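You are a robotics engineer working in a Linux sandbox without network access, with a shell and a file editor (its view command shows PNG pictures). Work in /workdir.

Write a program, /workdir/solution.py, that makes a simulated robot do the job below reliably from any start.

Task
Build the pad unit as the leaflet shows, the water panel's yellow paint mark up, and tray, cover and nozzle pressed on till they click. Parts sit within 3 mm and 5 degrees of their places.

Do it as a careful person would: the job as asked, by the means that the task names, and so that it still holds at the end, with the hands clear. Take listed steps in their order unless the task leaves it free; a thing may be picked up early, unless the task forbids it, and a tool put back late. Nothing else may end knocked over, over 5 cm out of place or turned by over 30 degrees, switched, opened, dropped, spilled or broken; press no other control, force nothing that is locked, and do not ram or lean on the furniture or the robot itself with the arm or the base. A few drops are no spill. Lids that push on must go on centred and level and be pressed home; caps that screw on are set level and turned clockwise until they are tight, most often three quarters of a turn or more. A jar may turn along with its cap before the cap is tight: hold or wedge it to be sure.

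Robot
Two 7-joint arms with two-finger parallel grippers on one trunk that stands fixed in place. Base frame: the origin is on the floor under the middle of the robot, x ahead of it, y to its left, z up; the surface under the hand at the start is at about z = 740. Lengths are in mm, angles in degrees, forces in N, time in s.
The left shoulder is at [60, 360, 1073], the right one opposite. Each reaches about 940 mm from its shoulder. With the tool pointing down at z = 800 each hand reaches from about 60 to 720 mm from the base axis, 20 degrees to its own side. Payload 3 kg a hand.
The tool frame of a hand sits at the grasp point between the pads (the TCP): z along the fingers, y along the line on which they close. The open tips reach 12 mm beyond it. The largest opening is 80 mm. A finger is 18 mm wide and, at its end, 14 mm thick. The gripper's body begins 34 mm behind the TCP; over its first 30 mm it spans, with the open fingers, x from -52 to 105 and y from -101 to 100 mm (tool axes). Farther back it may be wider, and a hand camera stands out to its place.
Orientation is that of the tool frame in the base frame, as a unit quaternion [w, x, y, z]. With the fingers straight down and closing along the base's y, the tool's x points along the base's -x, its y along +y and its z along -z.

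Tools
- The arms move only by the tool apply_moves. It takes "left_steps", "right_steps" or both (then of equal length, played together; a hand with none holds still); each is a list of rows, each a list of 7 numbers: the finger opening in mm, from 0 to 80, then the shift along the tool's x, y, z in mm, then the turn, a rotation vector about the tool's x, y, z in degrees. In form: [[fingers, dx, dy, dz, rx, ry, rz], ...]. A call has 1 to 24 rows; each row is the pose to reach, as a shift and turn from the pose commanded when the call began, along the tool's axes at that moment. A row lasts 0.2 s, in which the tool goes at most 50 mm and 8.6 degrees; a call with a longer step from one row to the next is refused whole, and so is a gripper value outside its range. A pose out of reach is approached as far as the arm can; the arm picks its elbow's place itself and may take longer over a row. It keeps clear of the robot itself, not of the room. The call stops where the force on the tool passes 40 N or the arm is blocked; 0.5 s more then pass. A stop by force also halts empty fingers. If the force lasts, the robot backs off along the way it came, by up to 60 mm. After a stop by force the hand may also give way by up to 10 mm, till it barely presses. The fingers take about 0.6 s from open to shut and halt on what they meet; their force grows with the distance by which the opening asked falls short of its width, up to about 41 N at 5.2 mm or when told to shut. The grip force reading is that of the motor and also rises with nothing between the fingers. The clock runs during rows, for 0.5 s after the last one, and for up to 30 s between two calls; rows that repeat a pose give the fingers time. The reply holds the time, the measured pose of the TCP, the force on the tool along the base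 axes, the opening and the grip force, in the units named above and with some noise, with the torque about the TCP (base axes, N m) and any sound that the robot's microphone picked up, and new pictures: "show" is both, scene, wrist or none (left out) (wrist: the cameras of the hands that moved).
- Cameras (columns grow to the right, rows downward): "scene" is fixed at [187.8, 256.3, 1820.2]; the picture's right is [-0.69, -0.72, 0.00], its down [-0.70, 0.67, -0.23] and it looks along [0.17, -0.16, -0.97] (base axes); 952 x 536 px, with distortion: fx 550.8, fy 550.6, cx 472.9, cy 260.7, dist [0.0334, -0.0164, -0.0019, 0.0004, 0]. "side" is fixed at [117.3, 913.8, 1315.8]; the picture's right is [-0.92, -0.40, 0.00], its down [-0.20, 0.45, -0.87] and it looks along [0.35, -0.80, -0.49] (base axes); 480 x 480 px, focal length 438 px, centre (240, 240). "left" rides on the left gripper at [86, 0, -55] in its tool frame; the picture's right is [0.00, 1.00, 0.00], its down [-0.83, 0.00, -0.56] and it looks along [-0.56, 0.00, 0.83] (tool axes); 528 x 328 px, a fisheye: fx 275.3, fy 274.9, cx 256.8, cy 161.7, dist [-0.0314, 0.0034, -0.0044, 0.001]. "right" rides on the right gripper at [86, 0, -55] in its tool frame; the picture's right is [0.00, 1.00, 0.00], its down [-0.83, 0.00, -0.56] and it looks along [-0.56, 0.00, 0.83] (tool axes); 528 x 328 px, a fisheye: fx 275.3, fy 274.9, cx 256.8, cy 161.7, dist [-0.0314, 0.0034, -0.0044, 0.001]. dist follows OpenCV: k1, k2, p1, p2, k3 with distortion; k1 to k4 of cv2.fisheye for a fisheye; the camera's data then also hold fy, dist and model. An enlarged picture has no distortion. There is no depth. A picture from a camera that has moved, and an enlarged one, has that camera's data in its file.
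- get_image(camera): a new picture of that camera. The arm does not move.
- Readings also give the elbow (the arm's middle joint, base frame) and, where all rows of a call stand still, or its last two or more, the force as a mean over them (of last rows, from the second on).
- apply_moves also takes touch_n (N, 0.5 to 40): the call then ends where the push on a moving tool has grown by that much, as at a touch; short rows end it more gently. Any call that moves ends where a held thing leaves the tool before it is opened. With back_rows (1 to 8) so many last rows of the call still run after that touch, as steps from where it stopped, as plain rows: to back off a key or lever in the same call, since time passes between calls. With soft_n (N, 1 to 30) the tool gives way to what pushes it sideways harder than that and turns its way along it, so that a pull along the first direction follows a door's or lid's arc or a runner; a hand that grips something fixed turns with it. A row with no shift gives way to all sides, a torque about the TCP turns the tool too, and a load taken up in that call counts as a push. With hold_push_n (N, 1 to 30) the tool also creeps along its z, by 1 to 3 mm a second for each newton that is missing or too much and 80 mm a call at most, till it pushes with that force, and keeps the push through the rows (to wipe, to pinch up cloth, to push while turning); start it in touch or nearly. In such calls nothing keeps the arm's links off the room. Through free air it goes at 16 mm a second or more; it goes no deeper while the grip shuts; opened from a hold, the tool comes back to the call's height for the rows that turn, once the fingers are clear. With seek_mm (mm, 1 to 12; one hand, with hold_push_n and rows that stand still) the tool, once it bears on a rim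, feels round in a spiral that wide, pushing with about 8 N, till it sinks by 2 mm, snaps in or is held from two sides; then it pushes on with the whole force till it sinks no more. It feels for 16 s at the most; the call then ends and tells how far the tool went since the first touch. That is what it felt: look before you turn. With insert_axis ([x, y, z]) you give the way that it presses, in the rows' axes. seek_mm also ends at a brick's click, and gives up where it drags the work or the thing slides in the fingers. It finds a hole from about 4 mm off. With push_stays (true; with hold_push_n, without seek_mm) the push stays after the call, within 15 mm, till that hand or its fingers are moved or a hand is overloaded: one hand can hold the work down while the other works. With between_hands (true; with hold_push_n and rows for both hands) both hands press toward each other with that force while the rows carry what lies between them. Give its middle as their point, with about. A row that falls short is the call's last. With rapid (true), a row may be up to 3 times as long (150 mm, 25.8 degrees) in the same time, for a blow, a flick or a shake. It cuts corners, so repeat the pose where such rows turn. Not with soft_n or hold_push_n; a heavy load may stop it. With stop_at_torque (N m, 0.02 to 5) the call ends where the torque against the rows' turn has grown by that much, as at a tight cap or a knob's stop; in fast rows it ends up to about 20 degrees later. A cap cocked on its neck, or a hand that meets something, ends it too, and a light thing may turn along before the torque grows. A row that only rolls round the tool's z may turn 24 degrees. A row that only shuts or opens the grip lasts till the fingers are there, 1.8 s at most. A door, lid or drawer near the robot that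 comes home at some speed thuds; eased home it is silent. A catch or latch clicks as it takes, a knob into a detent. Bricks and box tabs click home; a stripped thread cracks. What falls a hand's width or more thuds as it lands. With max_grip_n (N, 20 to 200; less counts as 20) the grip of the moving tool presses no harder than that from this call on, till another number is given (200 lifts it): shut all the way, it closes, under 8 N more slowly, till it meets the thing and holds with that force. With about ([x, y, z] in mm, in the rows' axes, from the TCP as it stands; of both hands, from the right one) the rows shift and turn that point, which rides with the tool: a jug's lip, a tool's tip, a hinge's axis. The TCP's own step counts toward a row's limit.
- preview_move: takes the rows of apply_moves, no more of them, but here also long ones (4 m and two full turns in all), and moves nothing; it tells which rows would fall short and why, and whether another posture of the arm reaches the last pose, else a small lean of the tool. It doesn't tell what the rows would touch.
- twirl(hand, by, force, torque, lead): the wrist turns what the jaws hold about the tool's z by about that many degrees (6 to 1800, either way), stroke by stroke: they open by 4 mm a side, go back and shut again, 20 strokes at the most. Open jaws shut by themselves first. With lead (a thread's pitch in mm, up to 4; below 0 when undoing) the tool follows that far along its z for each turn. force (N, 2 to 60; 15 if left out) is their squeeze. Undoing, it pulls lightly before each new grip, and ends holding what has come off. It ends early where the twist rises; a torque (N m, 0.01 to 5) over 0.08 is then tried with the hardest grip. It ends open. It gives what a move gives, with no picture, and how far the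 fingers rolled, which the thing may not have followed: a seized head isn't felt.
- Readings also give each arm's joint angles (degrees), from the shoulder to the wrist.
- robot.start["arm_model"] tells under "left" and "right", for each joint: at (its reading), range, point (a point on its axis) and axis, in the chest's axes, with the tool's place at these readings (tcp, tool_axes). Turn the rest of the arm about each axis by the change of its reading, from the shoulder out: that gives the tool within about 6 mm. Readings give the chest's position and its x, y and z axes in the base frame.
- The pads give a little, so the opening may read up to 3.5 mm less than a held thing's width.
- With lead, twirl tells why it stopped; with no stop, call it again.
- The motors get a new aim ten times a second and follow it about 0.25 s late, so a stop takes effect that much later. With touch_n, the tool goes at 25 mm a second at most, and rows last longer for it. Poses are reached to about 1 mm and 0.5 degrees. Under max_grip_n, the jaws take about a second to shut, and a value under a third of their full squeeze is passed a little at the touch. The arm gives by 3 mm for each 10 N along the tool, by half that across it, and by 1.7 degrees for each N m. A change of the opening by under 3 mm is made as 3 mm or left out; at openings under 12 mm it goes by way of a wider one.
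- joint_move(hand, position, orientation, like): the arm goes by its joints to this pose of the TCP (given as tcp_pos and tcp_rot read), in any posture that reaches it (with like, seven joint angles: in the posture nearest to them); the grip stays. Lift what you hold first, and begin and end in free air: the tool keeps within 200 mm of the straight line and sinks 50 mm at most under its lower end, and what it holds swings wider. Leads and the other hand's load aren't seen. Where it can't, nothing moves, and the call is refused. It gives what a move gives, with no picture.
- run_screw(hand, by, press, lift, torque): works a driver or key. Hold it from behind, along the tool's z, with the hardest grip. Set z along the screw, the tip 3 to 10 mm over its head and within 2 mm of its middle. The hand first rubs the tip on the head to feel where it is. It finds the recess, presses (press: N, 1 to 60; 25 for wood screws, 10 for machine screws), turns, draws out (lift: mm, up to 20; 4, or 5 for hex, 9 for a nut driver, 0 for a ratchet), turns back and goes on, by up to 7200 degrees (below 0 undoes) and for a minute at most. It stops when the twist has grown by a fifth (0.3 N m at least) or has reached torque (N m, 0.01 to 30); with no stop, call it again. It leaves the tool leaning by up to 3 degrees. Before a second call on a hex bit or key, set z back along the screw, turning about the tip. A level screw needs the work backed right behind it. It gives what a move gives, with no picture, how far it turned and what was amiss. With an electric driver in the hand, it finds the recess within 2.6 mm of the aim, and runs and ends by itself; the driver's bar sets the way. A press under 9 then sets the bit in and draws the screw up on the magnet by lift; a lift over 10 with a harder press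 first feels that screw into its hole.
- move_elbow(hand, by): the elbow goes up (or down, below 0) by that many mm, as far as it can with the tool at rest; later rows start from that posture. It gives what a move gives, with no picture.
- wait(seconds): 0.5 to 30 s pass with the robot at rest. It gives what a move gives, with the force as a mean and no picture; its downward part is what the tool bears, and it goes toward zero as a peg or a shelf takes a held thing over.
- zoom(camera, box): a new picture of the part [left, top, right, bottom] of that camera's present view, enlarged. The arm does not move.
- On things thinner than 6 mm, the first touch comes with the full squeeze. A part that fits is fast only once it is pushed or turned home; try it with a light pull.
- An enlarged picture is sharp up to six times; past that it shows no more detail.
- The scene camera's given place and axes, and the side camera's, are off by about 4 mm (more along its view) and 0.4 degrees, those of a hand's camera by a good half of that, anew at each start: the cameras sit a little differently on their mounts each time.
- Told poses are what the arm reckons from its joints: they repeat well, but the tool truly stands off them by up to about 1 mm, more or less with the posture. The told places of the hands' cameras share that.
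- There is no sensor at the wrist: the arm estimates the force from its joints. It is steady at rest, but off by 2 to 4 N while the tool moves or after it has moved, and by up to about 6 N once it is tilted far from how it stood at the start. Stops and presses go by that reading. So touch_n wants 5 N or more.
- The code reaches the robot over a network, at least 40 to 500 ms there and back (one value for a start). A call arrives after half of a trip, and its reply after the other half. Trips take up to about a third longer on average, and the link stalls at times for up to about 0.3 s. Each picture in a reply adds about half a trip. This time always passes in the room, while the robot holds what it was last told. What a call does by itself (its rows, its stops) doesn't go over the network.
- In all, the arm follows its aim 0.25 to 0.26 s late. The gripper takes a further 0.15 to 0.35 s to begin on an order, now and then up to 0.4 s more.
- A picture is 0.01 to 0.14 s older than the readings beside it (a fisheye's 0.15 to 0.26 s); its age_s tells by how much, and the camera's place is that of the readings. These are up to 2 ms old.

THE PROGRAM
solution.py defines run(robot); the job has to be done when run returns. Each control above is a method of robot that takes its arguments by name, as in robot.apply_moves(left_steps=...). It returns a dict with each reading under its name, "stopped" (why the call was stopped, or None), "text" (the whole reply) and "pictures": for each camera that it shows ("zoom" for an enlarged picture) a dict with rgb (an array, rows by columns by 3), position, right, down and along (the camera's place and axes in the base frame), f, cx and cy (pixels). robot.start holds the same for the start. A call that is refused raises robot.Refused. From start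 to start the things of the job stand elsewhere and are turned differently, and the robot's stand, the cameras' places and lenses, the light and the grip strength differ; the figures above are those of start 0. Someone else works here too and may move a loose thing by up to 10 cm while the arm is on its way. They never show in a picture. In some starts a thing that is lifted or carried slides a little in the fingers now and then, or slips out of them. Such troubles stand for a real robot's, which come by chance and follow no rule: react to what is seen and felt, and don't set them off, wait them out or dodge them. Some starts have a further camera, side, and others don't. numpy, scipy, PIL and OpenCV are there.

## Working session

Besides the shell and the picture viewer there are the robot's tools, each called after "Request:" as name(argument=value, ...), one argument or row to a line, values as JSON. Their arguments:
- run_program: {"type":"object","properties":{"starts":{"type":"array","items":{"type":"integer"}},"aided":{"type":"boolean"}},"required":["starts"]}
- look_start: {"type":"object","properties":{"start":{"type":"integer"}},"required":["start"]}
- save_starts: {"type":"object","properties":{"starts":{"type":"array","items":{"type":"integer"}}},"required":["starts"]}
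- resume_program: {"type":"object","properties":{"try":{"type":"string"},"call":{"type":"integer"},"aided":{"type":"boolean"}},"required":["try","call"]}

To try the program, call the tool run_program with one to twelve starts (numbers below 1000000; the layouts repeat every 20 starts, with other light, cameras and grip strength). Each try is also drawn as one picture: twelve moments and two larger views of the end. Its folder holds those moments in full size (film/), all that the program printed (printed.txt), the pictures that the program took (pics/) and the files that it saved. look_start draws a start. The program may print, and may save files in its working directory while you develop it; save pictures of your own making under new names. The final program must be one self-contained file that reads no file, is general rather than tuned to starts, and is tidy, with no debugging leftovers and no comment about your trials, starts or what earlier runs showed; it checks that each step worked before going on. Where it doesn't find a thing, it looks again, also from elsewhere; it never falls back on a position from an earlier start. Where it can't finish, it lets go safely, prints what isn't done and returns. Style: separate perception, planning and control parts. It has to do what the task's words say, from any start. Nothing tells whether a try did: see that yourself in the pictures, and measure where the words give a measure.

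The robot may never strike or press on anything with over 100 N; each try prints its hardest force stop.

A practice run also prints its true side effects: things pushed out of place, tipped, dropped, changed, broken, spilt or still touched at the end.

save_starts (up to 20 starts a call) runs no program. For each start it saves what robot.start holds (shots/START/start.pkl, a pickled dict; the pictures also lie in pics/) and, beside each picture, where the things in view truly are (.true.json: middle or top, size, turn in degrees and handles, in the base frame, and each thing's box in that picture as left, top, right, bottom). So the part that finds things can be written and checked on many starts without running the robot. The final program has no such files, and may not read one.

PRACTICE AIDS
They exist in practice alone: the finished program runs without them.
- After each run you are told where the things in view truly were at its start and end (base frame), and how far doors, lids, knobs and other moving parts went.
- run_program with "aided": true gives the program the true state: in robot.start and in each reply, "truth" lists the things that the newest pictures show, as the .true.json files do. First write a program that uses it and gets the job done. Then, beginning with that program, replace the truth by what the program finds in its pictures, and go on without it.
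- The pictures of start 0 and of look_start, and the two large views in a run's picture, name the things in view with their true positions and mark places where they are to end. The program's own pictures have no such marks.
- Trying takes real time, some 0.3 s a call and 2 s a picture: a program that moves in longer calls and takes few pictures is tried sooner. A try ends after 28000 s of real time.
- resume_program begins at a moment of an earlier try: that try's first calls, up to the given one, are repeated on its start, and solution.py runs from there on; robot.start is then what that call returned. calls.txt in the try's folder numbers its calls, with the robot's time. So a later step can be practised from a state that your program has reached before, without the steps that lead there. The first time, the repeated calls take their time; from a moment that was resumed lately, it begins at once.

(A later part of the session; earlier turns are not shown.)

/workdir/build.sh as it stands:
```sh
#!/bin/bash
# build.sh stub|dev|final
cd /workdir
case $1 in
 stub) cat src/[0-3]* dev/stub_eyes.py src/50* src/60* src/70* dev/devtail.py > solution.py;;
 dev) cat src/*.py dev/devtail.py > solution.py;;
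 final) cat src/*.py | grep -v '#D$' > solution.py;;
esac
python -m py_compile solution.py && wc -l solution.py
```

```bash
cd /workdir && export OMP_NUM_THREADS=1 && grep -E " up |TROUBLE|TEXT|slide|upright|grip |plan |aside|aim reset|FINAL|moved by|[lrs] tray 0\.[4-9]" runs/040_start90/log.txt | cut -c1-150 | head -36
```

```text
  1     0 up -0.9999935618820516
  3   702 #1 follow 0.80:6*,0.81:-2,0.81:-9 s tray 0.80 d0.2/0.1 T-B[-0.9  1.7 -0.4] y-88.0 t0
  4   702 upright tray None
  4   702 slide tray ('left', '4.8', array([  3.,   0., -66.,   0., -12.,  -0.]), 44, array([ 40.,  21.,   0., 122., -16.,  30.,  56.]), array([-91., 
  9   713 #3 follow 0.45:-15*,0.50:-20,0.49:-22 l tray 0.45 d0.2/0.0 T-B[-1.1  1.7 -0.3] y-88.0 t0
 10   713 #4 identify l tray 0.82 d2.6/0.2 T-B[ 0.6 -0.3 -0.1] y-88.0 t0
 10   713 #5 identify l tray 0.81 d2.7/0.2 T-B[ 0.6 -0.4 -0.1] y-88.0 t0
 10   713 moved by 88.6
 10   713 plan tray None
 10   713 aside tray None
 10   713 slide tray ('right', '6.2', array([ -0.,   0.,  16.,   0., 180.,  -0.]), 44, array([ 35.,  21.,   0., 117.,  -0.,  42.,  33.]), array([-91.,
 17   730 #6 follow 0.84:26*,0.84:21,0.84:15 r tray 0.84 d0.3/0.1 T-B[ 0.4 -0.  -0.1] y-88.0 t0
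 17   730 moved by 0.5
 22   738 #7 follow 0.79:20*,0.79:13,0.78:7 r tray 0.79 d0.1/0.1 T-B[ 0.4  0.  -0. ] y-88.0 t0
 22   738 moved by 0.2
 34   758 #10 identify s tray 0.67 d6.7/2.3 T-B[-0.6  0.6  0.2] y-88.0 t0
 34   758 #11 identify s tray 0.70 d6.7/2.3 T-B[-0.6  0.6  0.2] y-88.0 t0
 37   758 #16 identify s tray 0.49 d6.2/2.2 T-B[-0.9  1.1 -0.4] y-88.0 t0
 37   758 #17 identify s tray 0.51 d10.8/1.8 T-B[11.2  3.3 -0.6] y-88.0 t0
 40   758 #22 identify s tray 0.44 d9.1/1.6 T-B[ 7.1  1.8 -2.9] y-88.0 t0
 40   758 #23 identify s tray 0.51 d12.6/2.1 T-B[-13.4   0.6  -2.7] y-88.0 t0
 41   758 #24 identify s tray 0.63 d3.7/0.9 T-B[-2.5  1.5 -2.9] y-88.0 t0
 41   758 #25 identify s tray 0.60 d3.8/0.9 T-B[-2.5  1.3 -2.9] y-88.0 t0
 42   758 plan tray ('left', '3.9', array([  0.,  20.,   1., 127., 127.,   0.]), 80, array([ 44.,  20.,   0., 123.,   0.,  38., -44.]), array([ 640., 
 47   773 #28 follow 0.75:20*,0.76:15,0.79:10 l tray 0.75 d0.2/0.2 T-B[-0.6  0.3  0.2] y-88.0 t0
 47   773 moved by 0.7
 51   779 #29 follow 0.73:11*,0.73:4,0.72:-2 l tray 0.73 d0.1/0.0 T-B[-0.7  0.3  0.2] y-88.0 t0
 51   779 moved by 0.2
 53   783 grip left tray 70.2 31.8 [0.6 0.4 0.5]
 55   787 TEXT ['stopped in row 9 (left hand): the held thing left the tool; the commanded pose is now the measured one']
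 56   789 TROUBLE the tray slipped out of the fingers
 65   798 #32 identify s tray 0.68 d7.2/2.2 T-B[-0.2  1.   0.2] y-88.0 t0
 65   798 #33 identify s tray 0.72 d7.2/2.2 T-B[-0.2  1.   0.2] y-88.0 t0
 65   798 plan tray ('right', '4.0', array([   0.,  -20.,    1.,  127., -127.,    0.]), 80, array([ 34.,  10.,   0., 138.,  -0.,  32., -58.]), array([
 70   807 #34 follow 0.83:23*,0.83:18,0.83:12 r tray 0.83 d0.2/0.2 T-B[-0.1  0.9  0.1] y-88.0 t0
 70   807 moved by 0.6
```

```bash
cd /workdir && export OMP_NUM_THREADS=1 && ./build.sh final && python dev/unused.py; awk 'length>120' solution.py | head; python -m py_compile solution.py && echo ok; wc solution.py; grep -n '#D\|open(\|pickle\|truth\|imwrite\|\.save(' solution.py | head
```

```text
2531 solution.py
undefined set()
ok
  2531  15370 129705 solution.py
```

```bash
cd /workdir && grep -n -i 'start \|starts\|trial\|earlier\|debug\|TODO\|seen in run' solution.py | head -30; grep -n 'print(' solution.py; sed -n 1,60p solution.py
```

```text
182:        start = self._local(eye[None])
711:        """Starts afresh with a thing; T is its pose on its carrier."""
732:        """Starts afresh with a part at about this pose. All parts that are not held ride on the base."""
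1048:    """The distinct fits that are found from an earlier one on, the best first."""
1053:    starts = [last.error, *(last.error + sample_matches(readings, last.reach) if search else ())]
1054:    optima = [polish(readings, world.covariance, last.error, start) for start in starts]
1057:            trial = world.copy()
1058:            trial.correct(error)
1059:            trial.covariance = (left + left.T) / 2
1061:            fits.append(Fit(trial, support, evidence, error, 4 * left + 0.03 * last.reach))
1067:    start = Fit(world.copy(), dict.fromkeys(parts, 0.0), 0.0, np.zeros(len(world.covariance)), world.covariance)
1091:        trial = world.copy()
1092:        trial.loosen([part], scale * motion, frame)
1093:        result = explain(trial, pictures, [part, *others])
1115:    trial, eye = world.copy(), view[:3, 3]
1116:    trial.place("trial camera", view, spread(1, 0.2))
1117:    known = np.zeros_like(trial.covariance)
1127:        slopes = trial.slopes(part, points, unit(ways)) - trial.slopes("trial camera", points, unit(ways))
1129:    trial.covariance = np.linalg.solve(np.eye(len(known)) + trial.covariance @ known, trial.covariance)
1130:    return trial
1344:        trials = []
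1350:                trial = self.world.copy()
1351:                trial.suppose(part, T, flat(mm, degrees) + REST_ERROR)
1352:                result = fit(trial, [picture], [part])
1359:                trials.append((token, support, result.world, picture))
1360:            if max(support for _, support, *_ in trials) >= max(SURE_SUPPORT, least):
1362:        trials = [trial for trial in trials if trial[1] >= least]
1363:        if trials:
1364:            _, most, best, _ = max(trials, key=lambda one: one[1])
1365:            rivals = [one for one in trials if one[1] > most - 0.15 and abs(one[2][part] - best[part])[2, 2] < 0.3]
2510:                print(f"Trouble: {trouble}.")
2520:            print("Not mounted:", ", ".join(part.name for part in ORDER if part not in self.world.mounted))
2525:            print("The pad unit is built.")
"""Builds the pad unit in the leaflet's order: strainer, frame, water panel, tray, cover, nozzle.

The file holds, in this order: geometry, the models of the kit and the robot, perception,
planning, control, and the steps of the job.
"""

import heapq
import itertools
from contextlib import suppress
from dataclasses import dataclass, field, replace

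import cv2
import numpy as np
from scipy import ndimage
from scipy.spatial.transform import Rotation


class Trouble(Exception):
    """Something did not go as it should; the step is begun afresh."""


class Slip(Trouble):
    """A part has slipped out of the fingers."""

    def __init__(self, part):
        super().__init__(f"the {part.name} slipped out of the fingers")
        self.part = part


class Refusal(Trouble):
    """A move cannot be made, and nothing has been touched."""


# ==================================================================================================
# Geometry. Poses are 4 x 4 matrices, lengths are in mm and angles in degrees.
# ==================================================================================================

X, Y, Z = np.eye(3)


def unit(v):
    v = np.asarray(v, float)
    return v / np.maximum(np.linalg.norm(v, axis=-1, keepdims=True), 1e-9)


def pose(position=(0, 0, 0), rotation=np.eye(3)):
    T = np.eye(4)
    T[:3, :3], T[:3, 3] = rotation, position
    return T


def shift(x=0.0, y=0.0, z=0.0):
    return pose((x, y, z))


def turn(axis, angle):
    return pose(rotation=Rotation.from_rotvec(unit(axis) * np.radians(angle)).as_matrix())


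def axes(z, y):
```

Request:
run_program(
  starts=[113,114,115,116,117,118,119,120,121,122,123,124],
)

```text
start 113: the program ran to its end; ended at 683 s after 490 calls; force stops 0; side effects: none; picture: runs/041_start113/film.png
truly, at the start (base frame, mm): drain strainer middle [321.0, -253.0, 764.0], turned 105.0 degrees; short pad frame middle [429.0, 307.0, 780.0], turned -90.0 degrees; small water panel middle [430.0, -330.0, 878.0], turned -36.0 degrees; black water tray middle [326.0, -59.0, 777.0], turned -71.0 degrees; splash cover middle [455.0, 307.0, 765.0], turned 0.0 degrees; feed nozzle middle [460.0, -272.0, 762.0], turned 175.0 degrees; drain base middle [490.0, -15.0, 804.0], turned -90.0 degrees; pad leaflet middle [788.0, 201.0, 873.0], turned -79.0 degrees; pad kit board middle [430.0, 30.0, 761.0], turned -90.0 degrees
truly, at the end (base frame, mm): drain strainer middle [490.0, -15.0, 770.0], turned 145.0 degrees; short pad frame middle [490.0, -13.0, 933.0], turned -90.0 degrees; small water panel middle [491.0, -13.0, 938.0], turned 90.0 degrees; black water tray middle [490.0, -13.0, 1065.0], turned -90.0 degrees; splash cover middle [490.0, -13.0, 1096.0], turned -90.0 degrees; feed nozzle middle [490.0, -13.0, 1117.0], turned 91.0 degrees
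Trouble: the nozzle slipped out of the fingers.
The pad unit is built.

start 114: the program ran to its end; ended at 614 s after 453 calls; force stops 0; side effects: none; picture: runs/041_start114/film.png
truly, at the start (base frame, mm): drain strainer middle [501.0, -175.0, 764.0], turned 177.0 degrees; short pad frame middle [529.0, 307.0, 780.0], turned -90.0 degrees; small water panel middle [530.0, -330.0, 878.0], turned -33.0 degrees; black water tray middle [414.0, -68.0, 777.0], turned -85.0 degrees; splash cover middle [555.0, 307.0, 765.0], turned 0.0 degrees; feed nozzle middle [574.0, -202.0, 762.0], turned -98.0 degrees; pad leaflet middle [909.0, 163.0, 873.0], turned -95.0 degrees; drain base middle [590.0, -15.0, 804.0], turned -90.0 degrees; blue work t-shirt middle [758.0, -508.0, 788.0], its own corners (two of the hem, then the upper outer ends) [[749.0, -414.0, 749.0], [777.0, -518.0, 746.0], [628.0, -427.0, 756.0], [817.0, -439.0, 745.0]], the middle of its top edge [726.0, -617.0, 749.0], 12% lying open; white laundry tote middle [735.0, -516.0, 777.0], turned -180.0 degrees; pad kit board middle [530.0, 30.0, 761.0], turned -90.0 degrees; red plug middle [624.0, 488.0, 747.0], turned -90.0 degrees
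truly, at the end (base frame, mm): drain strainer middle [590.0, -15.0, 770.0], turned 176.0 degrees; short pad frame middle [590.0, -13.0, 933.0], turned -90.0 degrees; small water panel middle [590.0, -13.0, 938.0], turned -90.0 degrees; black water tray middle [590.0, -13.0, 1065.0], turned -90.0 degrees; splash cover middle [590.0, -13.0, 1096.0], turned -90.0 degrees; feed nozzle middle [590.0, -13.0, 1117.0], turned 90.0 degrees
The pad unit is built.

start 115: the program ran to its end; ended at 590 s after 425 calls; force stops 0; side effects: none; picture: runs/041_start115/film.png
truly, at the start (base frame, mm): drain strainer middle [408.0, -252.0, 764.0], turned -25.0 degrees; short pad frame middle [529.0, 257.0, 780.0], turned -90.0 degrees; small water panel middle [530.0, -380.0, 878.0], turned -32.0 degrees; black water tray middle [430.0, -65.0, 777.0], turned -90.0 degrees; splash cover middle [555.0, 257.0, 765.0], turned 0.0 degrees; feed nozzle middle [580.0, -328.0, 762.0], turned -147.0 degrees; pad leaflet middle [900.0, 158.0, 873.0], turned -84.0 degrees; drain base middle [590.0, -65.0, 804.0], turned -90.0 degrees; pad kit board middle [530.0, -20.0, 761.0], turned -90.0 degrees; red plug middle [624.0, 438.0, 747.0], turned -90.0 degrees
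truly, at the end (base frame, mm): drain strainer middle [590.0, -65.0, 770.0], turned 22.0 degrees; short pad frame middle [590.0, -64.0, 933.0], turned -90.0 degrees; small water panel middle [591.0, -64.0, 938.0], turned -90.0 degrees; black water tray middle [590.0, -64.0, 1065.0], turned -90.0 degrees; splash cover middle [590.0, -64.0, 1096.0], turned -90.0 degrees; feed nozzle middle [590.0, -64.0, 1117.0], turned 89.0 degrees
The pad unit is built.

start 116: the program ran to its end; ended at 692 s after 447 calls; force stops 0; side effects: none; picture: runs/041_start116/film.png
truly, at the start (base frame, mm): drain strainer middle [364.0, -120.0, 764.0], turned 161.0 degrees; short pad frame middle [429.0, 407.0, 780.0], turned -90.0 degrees; small water panel middle [430.0, -230.0, 878.0], turned -32.0 degrees; black water tray middle [330.0, 85.0, 777.0], turned -90.0 degrees; splash cover middle [455.0, 407.0, 765.0], turned 0.0 degrees; feed nozzle middle [457.0, -181.0, 762.0], turned 69.0 degrees; pad leaflet middle [767.0, 297.0, 873.0], turned -99.0 degrees; blue work t-shirt middle [658.0, -408.0, 788.0], its own corners (two of the hem, then the upper outer ends) [[649.0, -315.0, 749.0], [677.0, -419.0, 746.0], [528.0, -328.0, 756.0], [717.0, -339.0, 745.0]], the middle of its top edge [625.0, -517.0, 749.0], 12% lying open; white laundry tote middle [635.0, -416.0, 777.0], turned -180.0 degrees; drain base middle [490.0, 85.0, 804.0], turned -90.0 degrees; pad kit board middle [430.0, 130.0, 761.0], turned -90.0 degrees; red plug middle [524.0, 588.0, 747.0], turned -90.0 degrees; red plug middle [524.0, 612.0, 747.0], turned -90.0 degrees; yellow plug middle [524.0, 635.0, 747.0], turned -90.0 degrees
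truly, at the end (base frame, mm): drain strainer middle [490.0, 85.0, 770.0], turned -157.0 degrees; short pad frame middle [491.0, 85.0, 933.0], turned -90.0 degrees; small water panel middle [490.0, 86.0, 938.0], turned -90.0 degrees; black water tray middle [491.0, 85.0, 1065.0], turned -90.0 degrees; splash cover middle [491.0, 85.0, 1096.0], turned -90.0 degrees; feed nozzle middle [491.0, 85.0, 1117.0], turned 90.0 degrees
The pad unit is built.

start 117: the program ran to its end; ended at 619 s after 491 calls; force stops 0; side effects: none; picture: runs/041_start117/film.png
truly, at the start (base frame, mm): drain strainer middle [496.0, -321.0, 764.0], turned -108.0 degrees; short pad frame middle [579.0, 207.0, 780.0], turned -90.0 degrees; small water panel middle [580.0, -430.0, 878.0], turned -32.0 degrees; black water tray middle [475.0, -92.0, 777.0], turned -122.0 degrees; splash cover middle [605.0, 207.0, 765.0], turned 0.0 degrees; feed nozzle middle [617.0, -379.0, 762.0], turned -120.0 degrees; pad leaflet middle [901.0, 147.0, 873.0], turned -89.0 degrees; drain base middle [640.0, -115.0, 804.0], turned -90.0 degrees; pad kit board middle [580.0, -70.0, 761.0], turned -90.0 degrees; red plug middle [674.0, 388.0, 747.0], turned -90.0 degrees
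truly, at the end (base frame, mm): drain strainer middle [641.0, -115.0, 770.0], turned -43.0 degrees; short pad frame middle [640.0, -115.0, 933.0], turned -90.0 degrees; small water panel middle [640.0, -116.0, 938.0], turned -90.0 degrees; black water tray middle [640.0, -115.0, 1065.0], turned -90.0 degrees; splash cover middle [640.0, -115.0, 1096.0], turned -90.0 degrees; feed nozzle middle [640.0, -115.0, 1117.0], turned 89.0 degrees
The pad unit is built.

start 118: the program ran to its end; ended at 568 s after 401 calls; force stops 0; side effects: none; picture: runs/041_start118/film.png
truly, at the start (base frame, mm): drain strainer middle [484.0, -157.0, 764.0], turned -58.0 degrees; short pad frame middle [529.0, 357.0, 780.0], turned -90.0 degrees; small water panel middle [530.0, -280.0, 878.0], turned -31.0 degrees; black water tray middle [430.0, 35.0, 777.0], turned -90.0 degrees; splash cover middle [555.0, 357.0, 765.0], turned 0.0 degrees; feed nozzle middle [494.0, 8.0, 762.0], turned -71.0 degrees; drain base middle [590.0, 35.0, 804.0], turned -90.0 degrees; pad kit board middle [530.0, 80.0, 761.0], turned -90.0 degrees; blue work t-shirt middle [758.0, -458.0, 788.0], its own corners (two of the hem, then the upper outer ends) [[749.0, -365.0, 749.0], [777.0, -469.0, 746.0], [628.0, -378.0, 756.0], [817.0, -389.0, 745.0]], the middle of its top edge [725.0, -567.0, 749.0], 12% lying open; white laundry tote middle [735.0, -466.0, 777.0], turned -180.0 degrees
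truly, at the end (base frame, mm): drain strainer middle [590.0, 36.0, 770.0], turned 0.0 degrees; short pad frame middle [591.0, 37.0, 933.0], turned -90.0 degrees; small water panel middle [592.0, 37.0, 938.0], turned -90.0 degrees; black water tray middle [591.0, 37.0, 1065.0], turned -90.0 degrees; splash cover middle [591.0, 37.0, 1096.0], turned -90.0 degrees; feed nozzle middle [591.0, 37.0, 1117.0], turned 90.0 degrees
The pad unit is built.

start 119: the program ran to its end; ended at 711 s after 433 calls; force stops 0; side effects: none; picture: runs/041_start119/film.png
truly, at the start (base frame, mm): drain strainer middle [359.0, -186.0, 764.0], turned 89.0 degrees; short pad frame middle [429.0, 307.0, 780.0], turned -90.0 degrees; small water panel middle [430.0, -330.0, 878.0], turned -59.0 degrees; black water tray middle [306.0, 0.0, 777.0], turned -68.0 degrees; splash cover middle [455.0, 307.0, 765.0], turned 0.0 degrees; feed nozzle middle [311.0, -198.0, 762.0], turned 95.0 degrees; pad leaflet middle [808.0, 156.0, 873.0], turned -97.0 degrees; drain base middle [490.0, -15.0, 804.0], turned -90.0 degrees; red lead middle [681.0, 501.0, 743.0]; red plug middle [524.0, 488.0, 747.0], turned -90.0 degrees; red plug middle [524.0, 512.0, 747.0], turned -90.0 degrees; pad kit board middle [430.0, 30.0, 761.0], turned -90.0 degrees; yellow lead middle [681.0, 548.0, 743.0]; blue work t-shirt middle [658.0, -508.0, 788.0], its own corners (two of the hem, then the upper outer ends) [[649.0, -415.0, 749.0], [677.0, -518.0, 746.0], [528.0, -427.0, 756.0], [717.0, -439.0, 745.0]], the middle of its top edge [626.0, -617.0, 749.0], 12% lying open; yellow plug middle [524.0, 535.0, 747.0], turned -90.0 degrees
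truly, at the end (base frame, mm): drain strainer middle [490.0, -15.0, 770.0], turned 79.0 degrees; short pad frame middle [491.0, -14.0, 933.0], turned -90.0 degrees; small water panel middle [490.0, -13.0, 938.0], turned 90.0 degrees; black water tray middle [491.0, -14.0, 1065.0], turned -90.0 degrees; splash cover middle [491.0, -14.0, 1096.0], turned -90.0 degrees; feed nozzle middle [491.0, -14.0, 1117.0], turned 90.0 degrees
The pad unit is built.

start 120: the program ran to its end; ended at 588 s after 451 calls; force stops 0; side effects: none; picture: runs/041_start120/film.png
truly, at the start (base frame, mm): drain strainer middle [353.0, -117.0, 764.0], turned -45.0 degrees; short pad frame middle [429.0, 407.0, 780.0], turned -90.0 degrees; small water panel middle [430.0, -230.0, 878.0], turned -30.0 degrees; black water tray middle [323.0, 119.0, 777.0], turned 72.0 degrees; splash cover middle [455.0, 407.0, 765.0], turned 0.0 degrees; feed nozzle middle [475.0, -164.0, 762.0], turned -156.0 degrees; drain base middle [490.0, 85.0, 804.0], turned -90.0 degrees; blue work t-shirt middle [658.0, -408.0, 788.0], its own corners (two of the hem, then the upper outer ends) [[649.0, -315.0, 749.0], [677.0, -419.0, 746.0], [528.0, -328.0, 756.0], [717.0, -339.0, 745.0]], the middle of its top edge [625.0, -517.0, 749.0], 12% lying open; pad kit board middle [430.0, 130.0, 761.0], turned -90.0 degrees; white laundry tote middle [635.0, -416.0, 777.0], turned -180.0 degrees; pad leaflet middle [794.0, 247.0, 873.0], turned -97.0 degrees
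truly, at the end (base frame, mm): drain strainer middle [491.0, 86.0, 770.0], turned -14.0 degrees; short pad frame middle [491.0, 85.0, 933.0], turned -90.0 degrees; small water panel middle [491.0, 86.0, 938.0], turned -90.0 degrees; black water tray middle [491.0, 85.0, 1065.0], turned -90.0 degrees; splash cover middle [491.0, 85.0, 1096.0], turned -90.0 degrees; feed nozzle middle [491.0, 85.0, 1117.0], turned 85.0 degrees
The pad unit is built.

start 121: the program ran to its end; ended at 631 s after 484 calls; force stops 0; side effects: none; picture: runs/041_start121/film.png
truly, at the start (base frame, mm): drain strainer middle [398.0, -201.0, 764.0], turned -165.0 degrees; short pad frame middle [529.0, 357.0, 780.0], turned -90.0 degrees; small water panel middle [530.0, -280.0, 878.0], turned -35.0 degrees; black water tray middle [474.0, -12.0, 777.0], turned -97.0 degrees; splash cover middle [555.0, 357.0, 765.0], turned 0.0 degrees; feed nozzle middle [471.0, -180.0, 762.0], turned -66.0 degrees; drain base middle [590.0, 35.0, 804.0], turned -90.0 degrees; pad kit board middle [530.0, 80.0, 761.0], turned -90.0 degrees; pad leaflet middle [868.0, 298.0, 873.0], turned -85.0 degrees; blue work t-shirt middle [758.0, -458.0, 788.0], its own corners (two of the hem, then the upper outer ends) [[749.0, -365.0, 749.0], [777.0, -469.0, 746.0], [628.0, -378.0, 756.0], [817.0, -389.0, 745.0]], the middle of its top edge [725.0, -567.0, 749.0], 12% lying open
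truly, at the end (base frame, mm): drain strainer middle [590.0, 36.0, 770.0], turned -154.0 degrees; short pad frame middle [590.0, 35.0, 933.0], turned -90.0 degrees; small water panel middle [590.0, 33.0, 938.0], turned -90.0 degrees; black water tray middle [590.0, 35.0, 1065.0], turned -90.0 degrees; splash cover middle [590.0, 35.0, 1096.0], turned -90.0 degrees; feed nozzle middle [590.0, 35.0, 1117.0], turned 90.0 degrees
Trouble: there is no room to grasp the cover.
The pad unit is built.

start 122: the program ran to its end; ended at 722 s after 496 calls; force stops 0; side effects: none; picture: runs/041_start122/film.png
truly, at the start (base frame, mm): drain strainer middle [486.0, -315.0, 764.0], turned 78.0 degrees; short pad frame middle [579.0, 207.0, 780.0], turned -90.0 degrees; small water panel middle [580.0, -430.0, 878.0], turned -37.0 degrees; black water tray middle [448.0, -145.0, 777.0], turned -85.0 degrees; splash cover middle [605.0, 207.0, 765.0], turned 0.0 degrees; feed nozzle middle [565.0, -12.0, 762.0], turned 179.0 degrees; pad kit board middle [580.0, -70.0, 761.0], turned -90.0 degrees; drain base middle [640.0, -115.0, 804.0], turned -90.0 degrees
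truly, at the end (base frame, mm): drain strainer middle [640.0, -115.0, 770.0], turned 135.0 degrees; short pad frame middle [639.0, -114.0, 933.0], turned -90.0 degrees; small water panel middle [639.0, -114.0, 938.0], turned -90.0 degrees; black water tray middle [639.0, -114.0, 1065.0], turned -90.0 degrees; splash cover middle [639.0, -114.0, 1096.0], turned -90.0 degrees; feed nozzle middle [639.0, -113.0, 1117.0], turned 89.0 degrees
The pad unit is built.

start 123: the program ran to its end; ended at 594 s after 427 calls; force stops 0; side effects: none; picture: runs/041_start123/film.png
truly, at the start (base frame, mm): drain strainer middle [491.0, -212.0, 764.0], turned -103.0 degrees; short pad frame middle [529.0, 357.0, 780.0], turned -90.0 degrees; small water panel middle [530.0, -280.0, 878.0], turned -32.0 degrees; black water tray middle [430.0, 35.0, 777.0], turned -90.0 degrees; splash cover middle [555.0, 357.0, 765.0], turned 0.0 degrees; feed nozzle middle [513.0, -92.0, 762.0], turned -69.0 degrees; pad leaflet middle [861.0, 260.0, 873.0], turned -80.0 degrees; drain base middle [590.0, 35.0, 804.0], turned -90.0 degrees; pad kit board middle [530.0, 80.0, 761.0], turned -90.0 degrees; blue work t-shirt middle [758.0, -458.0, 788.0], its own corners (two of the hem, then the upper outer ends) [[749.0, -365.0, 749.0], [777.0, -469.0, 746.0], [628.0, -378.0, 756.0], [817.0, -389.0, 745.0]], the middle of its top edge [725.0, -567.0, 749.0], 12% lying open; white laundry tote middle [735.0, -466.0, 777.0], turned -180.0 degrees
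truly, at the end (base frame, mm): drain strainer middle [590.0, 35.0, 770.0], turned -150.0 degrees; short pad frame middle [590.0, 35.0, 933.0], turned -90.0 degrees; small water panel middle [591.0, 35.0, 938.0], turned -90.0 degrees; black water tray middle [590.0, 35.0, 1065.0], turned -90.0 degrees; splash cover middle [590.0, 35.0, 1096.0], turned -90.0 degrees; feed nozzle middle [590.0, 35.0, 1117.0], turned 90.0 degrees
The pad unit is built.

start 124: the program ran to its end; ended at 852 s after 559 calls; force stops 0; side effects: none; picture: runs/041_start124/film.png
truly, at the start (base frame, mm): drain strainer middle [528.0, -350.0, 764.0], turned 52.0 degrees; short pad frame middle [479.0, 207.0, 780.0], turned -90.0 degrees; small water panel middle [480.0, -430.0, 878.0], turned -28.0 degrees; black water tray middle [378.0, -150.0, 777.0], turned 97.0 degrees; splash cover middle [505.0, 207.0, 765.0], turned 0.0 degrees; feed nozzle middle [466.0, -132.0, 762.0], turned 87.0 degrees; drain base middle [540.0, -115.0, 804.0], turned -90.0 degrees; pad kit board middle [480.0, -70.0, 761.0], turned -90.0 degrees; pad leaflet middle [837.0, 97.0, 873.0], turned -86.0 degrees
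truly, at the end (base frame, mm): drain strainer middle [541.0, -116.0, 770.0], turned 80.0 degrees; short pad frame middle [540.0, -114.0, 933.0], turned -90.0 degrees; small water panel middle [540.0, -114.0, 938.0], turned -90.0 degrees; black water tray middle [540.0, -114.0, 1065.0], turned -90.0 degrees; splash cover middle [540.0, -114.0, 1096.0], turned -90.0 degrees; feed nozzle middle [540.0, -114.0, 1117.0], turned 102.0 degrees
Trouble: the panel did not sit well.
Trouble: the tray slipped out of the fingers.
The pad unit is built.
```

View /workdir/runs/041_start124/film.png

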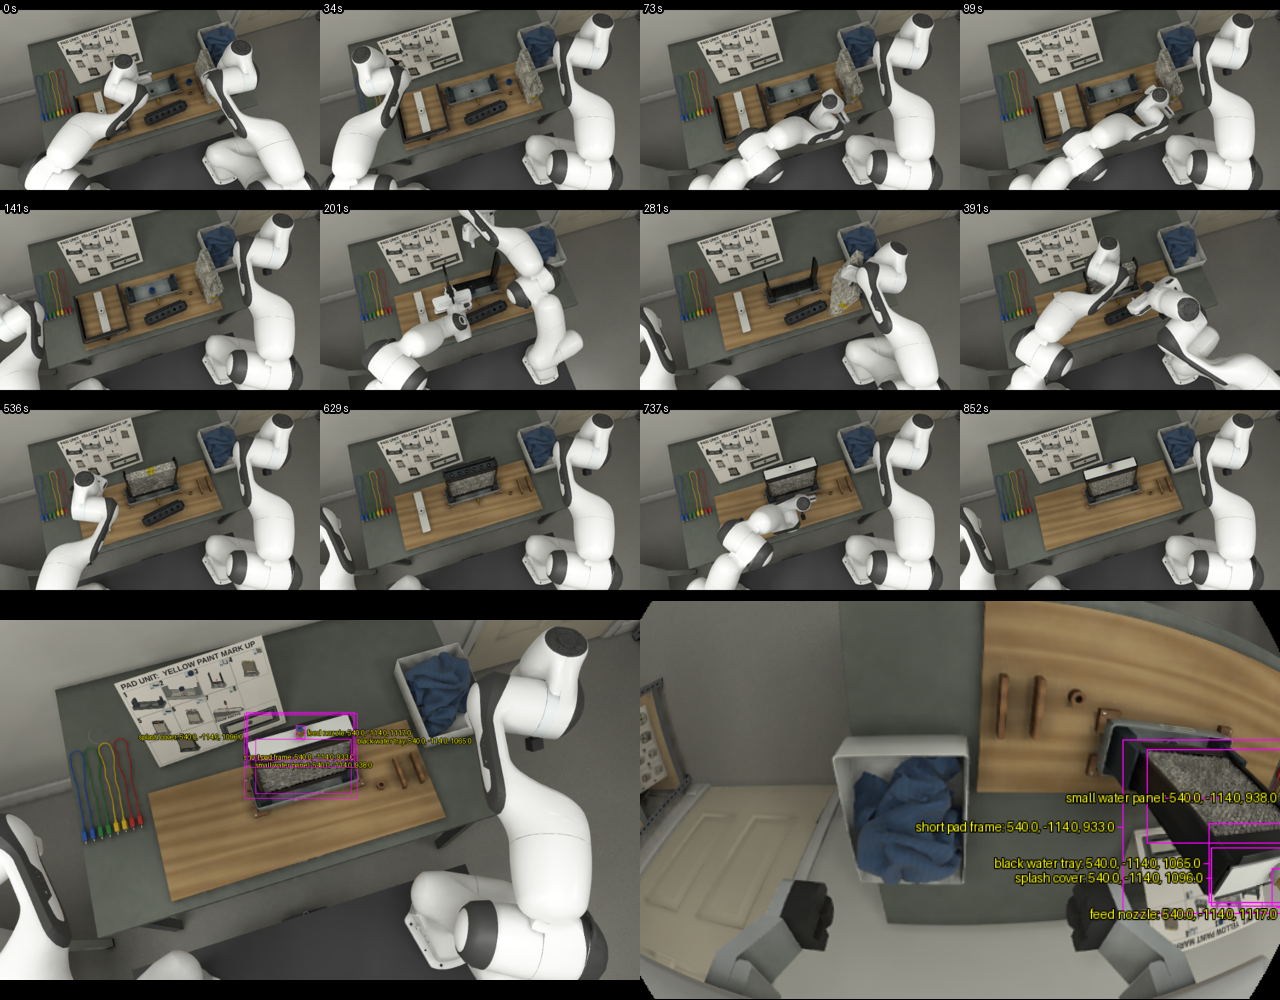

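```bash
cd /workdir && cat src/30_kit.py; ls runs/041_start124 runs/041_start124/film; cat runs/041_start124/printed.txt
```

```text
# ==================================================================================================
# The model of the kit. Each part's own axes are those that it has in the finished unit: z up,
# y along the base, x to the base's far side.
# ==================================================================================================

BOARD_TOP, BOARD_THICKNESS = 752.0, 12.0
BASE_ON_BOARD = shift(60, -45)
BOARD_SIZE = np.array([170.0, 420.0])
BOARD_FIXTURES = (box(52, (21, 34), (0, 30)).mirrored(Y).at(shift(0, -360))
                  + cylinder(12.5, (0, 18)).at(shift(-20, -265))
                  + box((30, 62), (135, 172), (0, 12)).mirrored(X, Y).at(BASE_ON_BOARD))
# The bench, the wall and the room beside the board, which is left to whatever stands there.
KEEP_OUT = (box((-250, 900), 1200, (-100, -BOARD_THICKNESS)) + box((460, 900), 1200, (0, 1200))
            + box((190, 460), (432, 1200), (0, 265)).mirrored(Y) + box((30, 190), (-1200, -432), (0, 145)))
# The room behind the board, which is used only where the bench is seen to be bare.
PLOTS = [box((190, 460), (y, y + 144), (0, 265)) for y in range(-432, 432, 144)]


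@dataclass
class Grasp:
    tool: np.ndarray      # the tool's pose in the part's axes
    width: float
    opening: float
    cost: float = 0.0
    aside: float = 0.0    # the wide open hand stands off by this, and one finger draws the part in
    exact: bool = True    # if not, the part may turn as the fingers close, and end up narrower
    second: bool = False  # it is for a part that already stands in the unit

    def stance(self, taking):
        """The tool's pose in the part's axes and the opening, on taking the part or leaving it."""
        if taking and self.aside:
            return self.tool @ shift(y=self.aside), 80
        return self.tool, self.opening

    @property
    def error(self):
        """How the part may sit in the fingers, in the tool's axes. One that hangs from them lies flat between them."""
        return spread((0.8, 0.2, 1), (0.15, 0.3, 0.2)) if self.second else spread((1, 0.5, 1), (0.7, 1, 0.7))

    @property
    def slip(self):
        """How it may have moved in them from one look to the next."""
        return spread((1, 0, 1), (0, 1.2, 0)) if self.second else spread((2.5, 0.3, 2.5), (0.6, 3, 0.9))


@dataclass(eq=False, repr=False)
class Part:
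    name: str
    solids: Solids
    outline: Outline
    rests: tuple = (pose(),)      # how it may lie on the board, the usual way first
    seat: np.ndarray = field(default_factory=pose)      # its place in the base's axes
    turns: tuple = (0,)           # the turns about z that leave it the same
    foot: tuple = (0, 0, 0)       # a corner with which it enters the unit
    depth: float = 0.0            # how far above its seat it first meets the unit
    play: tuple = (0.2, 0.2)      # how loosely it sits there, along x and y
    tolerance: float = 2.8        # how far from its place it may seem to be, as first put in
    clicks: bool = False
    grasps: list = ()             # to mount it
    spare_grasps: list = ()       # only to move it to where there is more room
    second_grasps: list = ()      # for the other hand, where one cannot take it all the way
    pushes: list = ()             # to press it home with the fingertips
    rim: tuple = ()               # where the fingertips set on to tip it upright, should it lie on its side
    under_grasps: list = ()       # to turn it over, should it lie upside down

    @property
    def feet(self):
        return np.array([(x, y, 1) for x in (-1, 1) for y in (-1, 1)]) * self.foot

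    def lies_as_usual(self, T):
        return angle_between(T[2, :3], self.rests[0][2, :3]) < 20


def nearest_turn(part, T, other):
    """Of the poses that look the same as T, the one nearest to the other."""
    return max((T @ turn(Z, angle) for angle in part.turns), key=lambda same: np.sum(same[:3, :3] * other[:3, :3]))


def alike(part, T, other, distance, angle):
    return bool(np.less(apart(nearest_turn(part, T, other), other), (distance, angle)).all())


def grasp_family(point, approach, closing, width, play, tilts=(0,), cost=0.0, flipped=0.0):
    """Grasps at a point, tilted about the closing line; `flipped` prices the camera's other side."""
    straight = pose(point) @ axes(approach, closing)
    return [Grasp(straight @ turn(Y, tilt) @ turn(Z, flip), width, min(width + 2 * play, 80),
                  cost + abs(tilt) / 15 + extra)
            for tilt in tilts for flip, extra in ((0, 0), (180, flipped)) if extra is not None]


def base_part():
    pan = box(50, 160, (0, 6)) + box((47, 50), 160, (0, 35)).mirrored(X) + box(50, (157, 160), (0, 35)).mirrored(Y)
    post = (box(36, (110, 145.5), (0, 45)) + box(36, (137, 145.5), (0, 105))
            + box((29.7, 36), (122, 145.5), (0, 105)).mirrored(X))
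    return Part("base", pan + post.mirrored(Y), base_outline(), turns=(0, 180))


def strainer_part():
    tilts = (0, -12, 12, -20, 20, -28, 28)
    grasps = [grasp for aside, play in ((0, 8), (0, 4), (-4, 4), (4, 4))
              for grasp in grasp_family((aside, 0, 24), -Z, Y, 38, play, tilts, abs(aside) / 3 + (8 - play) / 4, None)]
    spare = []
    for forward in (0, -2, 2):
        spare += grasp_family((2 * forward, 0, 24), -Z, Y, 38, 4, range(-45, 46, 5), abs(forward) / 3, None)
        for side in (-1, 1):
            by_wall = grasp_family((forward, 16 * side, 23), -Z, Y, 5, 3, range(-25, 26, 5), 1 + abs(forward) / 3, None)
            spare += by_wall + [replace(grasp, aside=31 * side, cost=grasp.cost + 1) for grasp in by_wall]
    spare = [replace(grasp, exact=False) for grasp in spare]
    rests = (pose(), shift(12, 0, 19) @ axes(-X, Y))
    return Part("strainer", cylinder(19, (0, 24)), strainer_outline(), rests, shift(z=6), tuple(range(0, 360, 10)),
                depth=9, play=(1, 1), grasps=grasps, spare_grasps=spare)


def frame_part():
    leg = box(28.5, (129.5, 136), (-1, 289.3)) + box((24.5, 28.5), (122, 134.5), (-1, 285.5)).mirrored(X)
    solids = leg.mirrored(Y) + box(28.5, 133, (-1, 22)) + box(19, 70, (-7, 0)) + box(8, 8, (-20, 0))
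    grasps = [grasp for side in (-1, 1)
              for grasp in grasp_family((-23, side * 128.3, 112), X, -Y, 12.3, 14, (0, -15, 15), flipped=1.0)]
    return Part("frame", solids, frame_outline(), (shift(-135, 0, 28.4) @ turn(Y, 90),), shift(z=46),
                foot=(28, 135, -1), depth=60, play=(1.2, 1.2), grasps=grasps, spare_grasps=grasps)


def panel_part():
    grasps = grasp_family((0, -106.5, 60), Y, X, 41, 14, flipped=2.0)
    second = [replace(grasp, second=True) for along in (0, -35, 35, -70, 70)
              for grasp in grasp_family((0, along, 113), -Z, X, 41, 12, (0, -12, 12, -22, 22), cost=abs(along) / 35)]
    return Part("panel", box(20.5, 126.5, 123), panel_outline(), (shift(z=126.5) @ axes(-X, -Z),), shift(z=186),
                (0, 180), (20, 126, -123), depth=272, play=(3, 1.5), tolerance=2.1, grasps=grasps, second_grasps=second)


def tray_part():
    solids = box(22.3, 127, (-50, 0)) + box(35.5, 113, (-2, 0)) + box(16.5, 132, (-2, 0))
    across = [grasp for along in (-20, 20) for grasp in grasp_family((0, along, 1), -Z, X, 70.5, 5, (0, -12, 12))]
    by_wall = [grasp for side, along in itertools.product((-28, 28), (-20, 20))
               for grasp in grasp_family((side, along, 1), -Z, X, 15, 4, (0, -12, 12))]
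    pushes = grasp_family((0, 18, FINGER_TIP), -Z, X, 44, 0, (0, -12, 12))
    under = [grasp for along in (0, -20, 20) for grasp in grasp_family((0, along, -35), Z, X, 45, 8, (0, -12, 12))]
    rests = (shift(z=50), turn(Y, 180), shift(z=28) @ turn(Y, 75.5) @ shift(z=25))
    return Part("tray", solids, tray_outline(), rests, shift(z=338), foot=(22, 120, -50), depth=47, clicks=True,
                grasps=across, spare_grasps=by_wall, pushes=pushes, rim=(21, 0, 7), under_grasps=under)


def cover_part():
    solids = box(23, 127, (-20, -17)) + box(20, 112, (-27, -20)) + cylinder(13.8, (-17, 0))
    grasps = [grasp for angle, (tilts, height) in itertools.product((0, 90, 45, -45), (((0,), -3), ((-12, 12), -1.5)))
              for grasp in grasp_family((0, 0, height), -Z, direction(angle), 27, 9, tilts, cost=abs(angle) / 60)]
    pushes = [grasp for angle in (0, 90)
              for grasp in grasp_family((0, 0, FINGER_TIP), -Z, direction(angle), 0, 0, (0, -12, 12))]
    return Part("cover", solids, cover_outline(), (shift(z=27),), shift(z=358), (0, 180), (20, 110, -27), depth=8,
                clicks=True, grasps=grasps, spare_grasps=grasps, pushes=pushes)


def nozzle_part():
    solids = cylinder(5.4, (-16, 0)) + cylinder(11, (0, 12)) + cylinder(8.4, (12, 30))
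    grasps = [grasp for (tilt, height), play in itertools.product(((0, 3), (12, 4.5), (22, 5.5)), (7, 3.5))
              for grasp in grasp_family((height, 0, 22), -X, Y, 16.5, play, (-tilt,), (7 - play) / 4, flipped=3.0)]
    grasps += [grasp for angle in (0, 60, 120)
               for grasp in grasp_family((0, 0, 25), -Z, direction(angle), 16.5, 7, (0, -15, 15))]
    slants = [(np.array([0, np.cos(a), np.sin(a)]), max(22.0, 46 * abs(np.sin(a)) + 14 * abs(np.cos(a))))
              for a in np.radians([0, -15, 15, -30, 30, -45, 45, -75, 75, 90])]
    spare = [grasp for (closing, width), tilt, forward, height
             in itertools.product(slants, range(-50, 51, 5), (0, -4, 4), (3, 6))
             for grasp in grasp_family((height + min(abs(tilt) / 8, 2), 0, 7) + forward * np.cross(X, closing), -X,
                                       closing, round(width), 4, (tilt,),
                                       3 * abs(closing[1] * closing[2]) + (abs(forward) + height - 3) / 6)]
    spare = [replace(grasp, exact=False) for grasp in spare]
    pushes = [grasp for angle in (0, 90)
              for grasp in grasp_family((0, 0, 30 + FINGER_TIP), -Z, direction(angle), 0, 0, (0, -12, 12))]
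    rests = (shift(7, 0, 10) @ axes(-X, Y), shift(z=16))
    return Part("nozzle", solids, nozzle_outline(), rests, shift(z=358), tuple(range(0, 360, 60)), (0, 0, -16),
                depth=16, clicks=True, grasps=grasps, spare_grasps=spare, pushes=pushes)


BOARD = Part("board", box(*BOARD_SIZE, (-BOARD_THICKNESS, 0)), board_outline(), turns=(0, 180))
BASE, STRAINER, FRAME, PANEL = base_part(), strainer_part(), frame_part(), panel_part()
TRAY, COVER, NOZZLE = tray_part(), cover_part(), nozzle_part()
ORDER = (STRAINER, FRAME, PANEL, TRAY, COVER, NOZZLE)
SUPPORT = {STRAINER: BASE, FRAME: BASE, PANEL: FRAME, TRAY: FRAME, COVER: TRAY, NOZZLE: COVER}


def bearers_of(part):
    """The parts by which a part's seat is known."""
    return [SUPPORT[part], *([SUPPORT[SUPPORT[part]]] if SUPPORT[part] in SUPPORT else [])]


runs/041_start124:
calls.txt
film
film.png
pics
printed.txt
solution.py

runs/041_start124/film:
00_0s.png
01_34s.png
02_73s.png
03_99s.png
04_141s.png
05_201s.png
06_281s.png
07_391s.png
08_536s.png
09_629s.png
10_737s.png
11_852s.png
Trouble: the panel did not sit well.
Trouble: the tray slipped out of the fingers.
The pad unit is built.
```

```bash
cd /workdir && grep -n -A16 'def nozzle_outline' src/29_shapes.py; grep -n -A14 'def strainer_outline' src/29_shapes.py; ls runs/041_start124/pics | tail -30; tail -70 runs/041_start124/calls.txt | cut -c1-170
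```

```text
96:def nozzle_outline():
97-    body = cylinder(5.5, (-16, 0)) + cylinder(10.8, (0, 12)) + cylinder(8.5, (12, 26)) + cylinder(7.3, (26, 30))
98-    rings = [circle(radius, z, count=6) for radius, z in ((4.3, -15.9), (10.3, 0), (10.5, 12), (8.2, 25.8), (7.15, 30))]
99-    nut = bar([11.5 * direction(angle) + 0.8 * Z for angle in range(30, 360, 60)], 10.4 * Z)
100-    return Outline(body, rings, [barrel(5.4, -14.5, -0.5), nut, barrel(8.4, 12.5, 25.5), barrel(7.3, 26.5, 29.5)],
101-                   colour(warm=(0.1, 9), green=(0.075, 9)), token=([straight((0, 0, 18), (0, 0, 31))[0]], WARM),
102-                   reversal=shift(z=14) @ turn(X, 180))
103-
104-
31:def strainer_outline():
32-    rings = [circle(18.8, 23.4), circle(15.6, 23.8), circle(18.1, 0.4)]
33-    return Outline(cylinder(18.6, (0, 24)), rings, [barrel(18.6, 2, 22.5, 19.1)], colour(warm=(-9, -0.83)))
34-
35-
36-def frame_outline():
37-    web = box((0, 26.4), 1.1, (-1, 289.3)).at(shift(y=135.1) @ turn(Z, -12.4))
38-    leg = web + box((26, 28.5), (122, 134.3), (-1, 285.5)) + box((24.3, 26), (122, 124), (0, 230))
39-    trough = box((23.5, 25.8), 122, (-1, 22)) + box((25.8, 28.4), 122, (1, 13))
40-    ribs = box(23.5, (38.4, 41.2), (0, 16.7)) + box(23.5, (93.3, 96), (0, 16.7))
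41-    floor = box(24, 129, (-1, 1)) + box(19, 70, (-3.5, 0)) + box(19, 35, (-6, 0)) + cylinder(7.7, (-19.7, 0))
42-    body = leg.mirrored(X, Y) + trough.mirrored(X) + ribs.mirrored(Y) + floor
43-    flange = np.array([(24.3, 122, 0), (26, 122, 0), (27.4, 122.2, 0), (28.3, 123.5, 0), (28.6, 127, 0), (28.5, 131, 0),
44-                       (28.1, 133, 0), (26.7, 134.5, 0), (26, 134.4, 0)])
45-    bars = [bar(flange, 230 * Z), bar(flange[1:] + 240 * Z, 45.5 * Z),
541_zoom.json
541_zoom.png
547_zoom.json
547_zoom.png
553_zoom.json
553_zoom.png
557_zoom.json
557_zoom.png
563_zoom.json
563_zoom.png
571_zoom.json
571_zoom.png
576_zoom.json
576_zoom.png
586_zoom.json
586_zoom.png
591_zoom.json
591_zoom.png
592_zoom.json
592_zoom.png
595_zoom.json
595_zoom.png
596_zoom.json
596_zoom.png
603_zoom.json
603_zoom.png
604_zoom.json
604_zoom.png
605_zoom.json
605_zoom.png
490 729.4 s zoom
491 731.6 s apply_moves
492 733.6 s apply_moves
493 736.7 s apply_moves
494 738.0 s wait
495 738.3 s zoom
496 740.1 s apply_moves
497 741.9 s apply_moves
498 743.5 s apply_moves
499 746.0 s apply_moves
500 747.3 s wait
501 747.5 s zoom
502 749.4 s joint_move
503 751.0 s joint_move
504 752.3 s wait
505 752.6 s zoom
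506 755.8 s apply_moves
507 758.4 s apply_moves
508 760.1 s apply_moves
509 762.7 s apply_moves
510 764.0 s wait
511 764.3 s zoom
512 766.6 s apply_moves
513 768.6 s joint_move
514 770.8 s joint_move
515 772.8 s joint_move
516 774.9 s joint_move
517 776.2 s wait
518 776.5 s zoom
519 778.7 s apply_moves
520 780.7 s apply_moves
521 783.8 s apply_moves
522 785.1 s wait
523 785.3 s zoom
524 787.3 s apply_moves
525 789.5 s apply_moves
526 791.0 s apply_moves
527 793.6 s apply_moves
528 795.6 s joint_move
529 797.5 s joint_move
530 799.3 s joint_move
531 800.5 s joint_move
532 801.8 s wait
533 802.1 s zoom
534 805.5 s joint_move
535 808.2 s joint_move
536 810.1 s joint_move
537 811.4 s wait
538 811.7 s zoom
539 812.1 s zoom
540 815.0 s apply_moves
541 816.2 s wait
542 816.5 s zoom
543 817.0 s zoom
544 821.4 s apply_moves
545 826.6 s apply_moves
546 828.4 s apply_moves
547 830.9 s apply_moves
548 832.2 s wait
549 832.5 s zoom
550 832.9 s zoom
551 833.4 s zoom
552 836.9 s joint_move
553 838.9 s joint_move
554 840.9 s joint_move
555 842.9 s joint_move
556 845.5 s joint_move
557 847.9 s joint_move
558 849.5 s joint_move
559 851.5 s apply_moves
```

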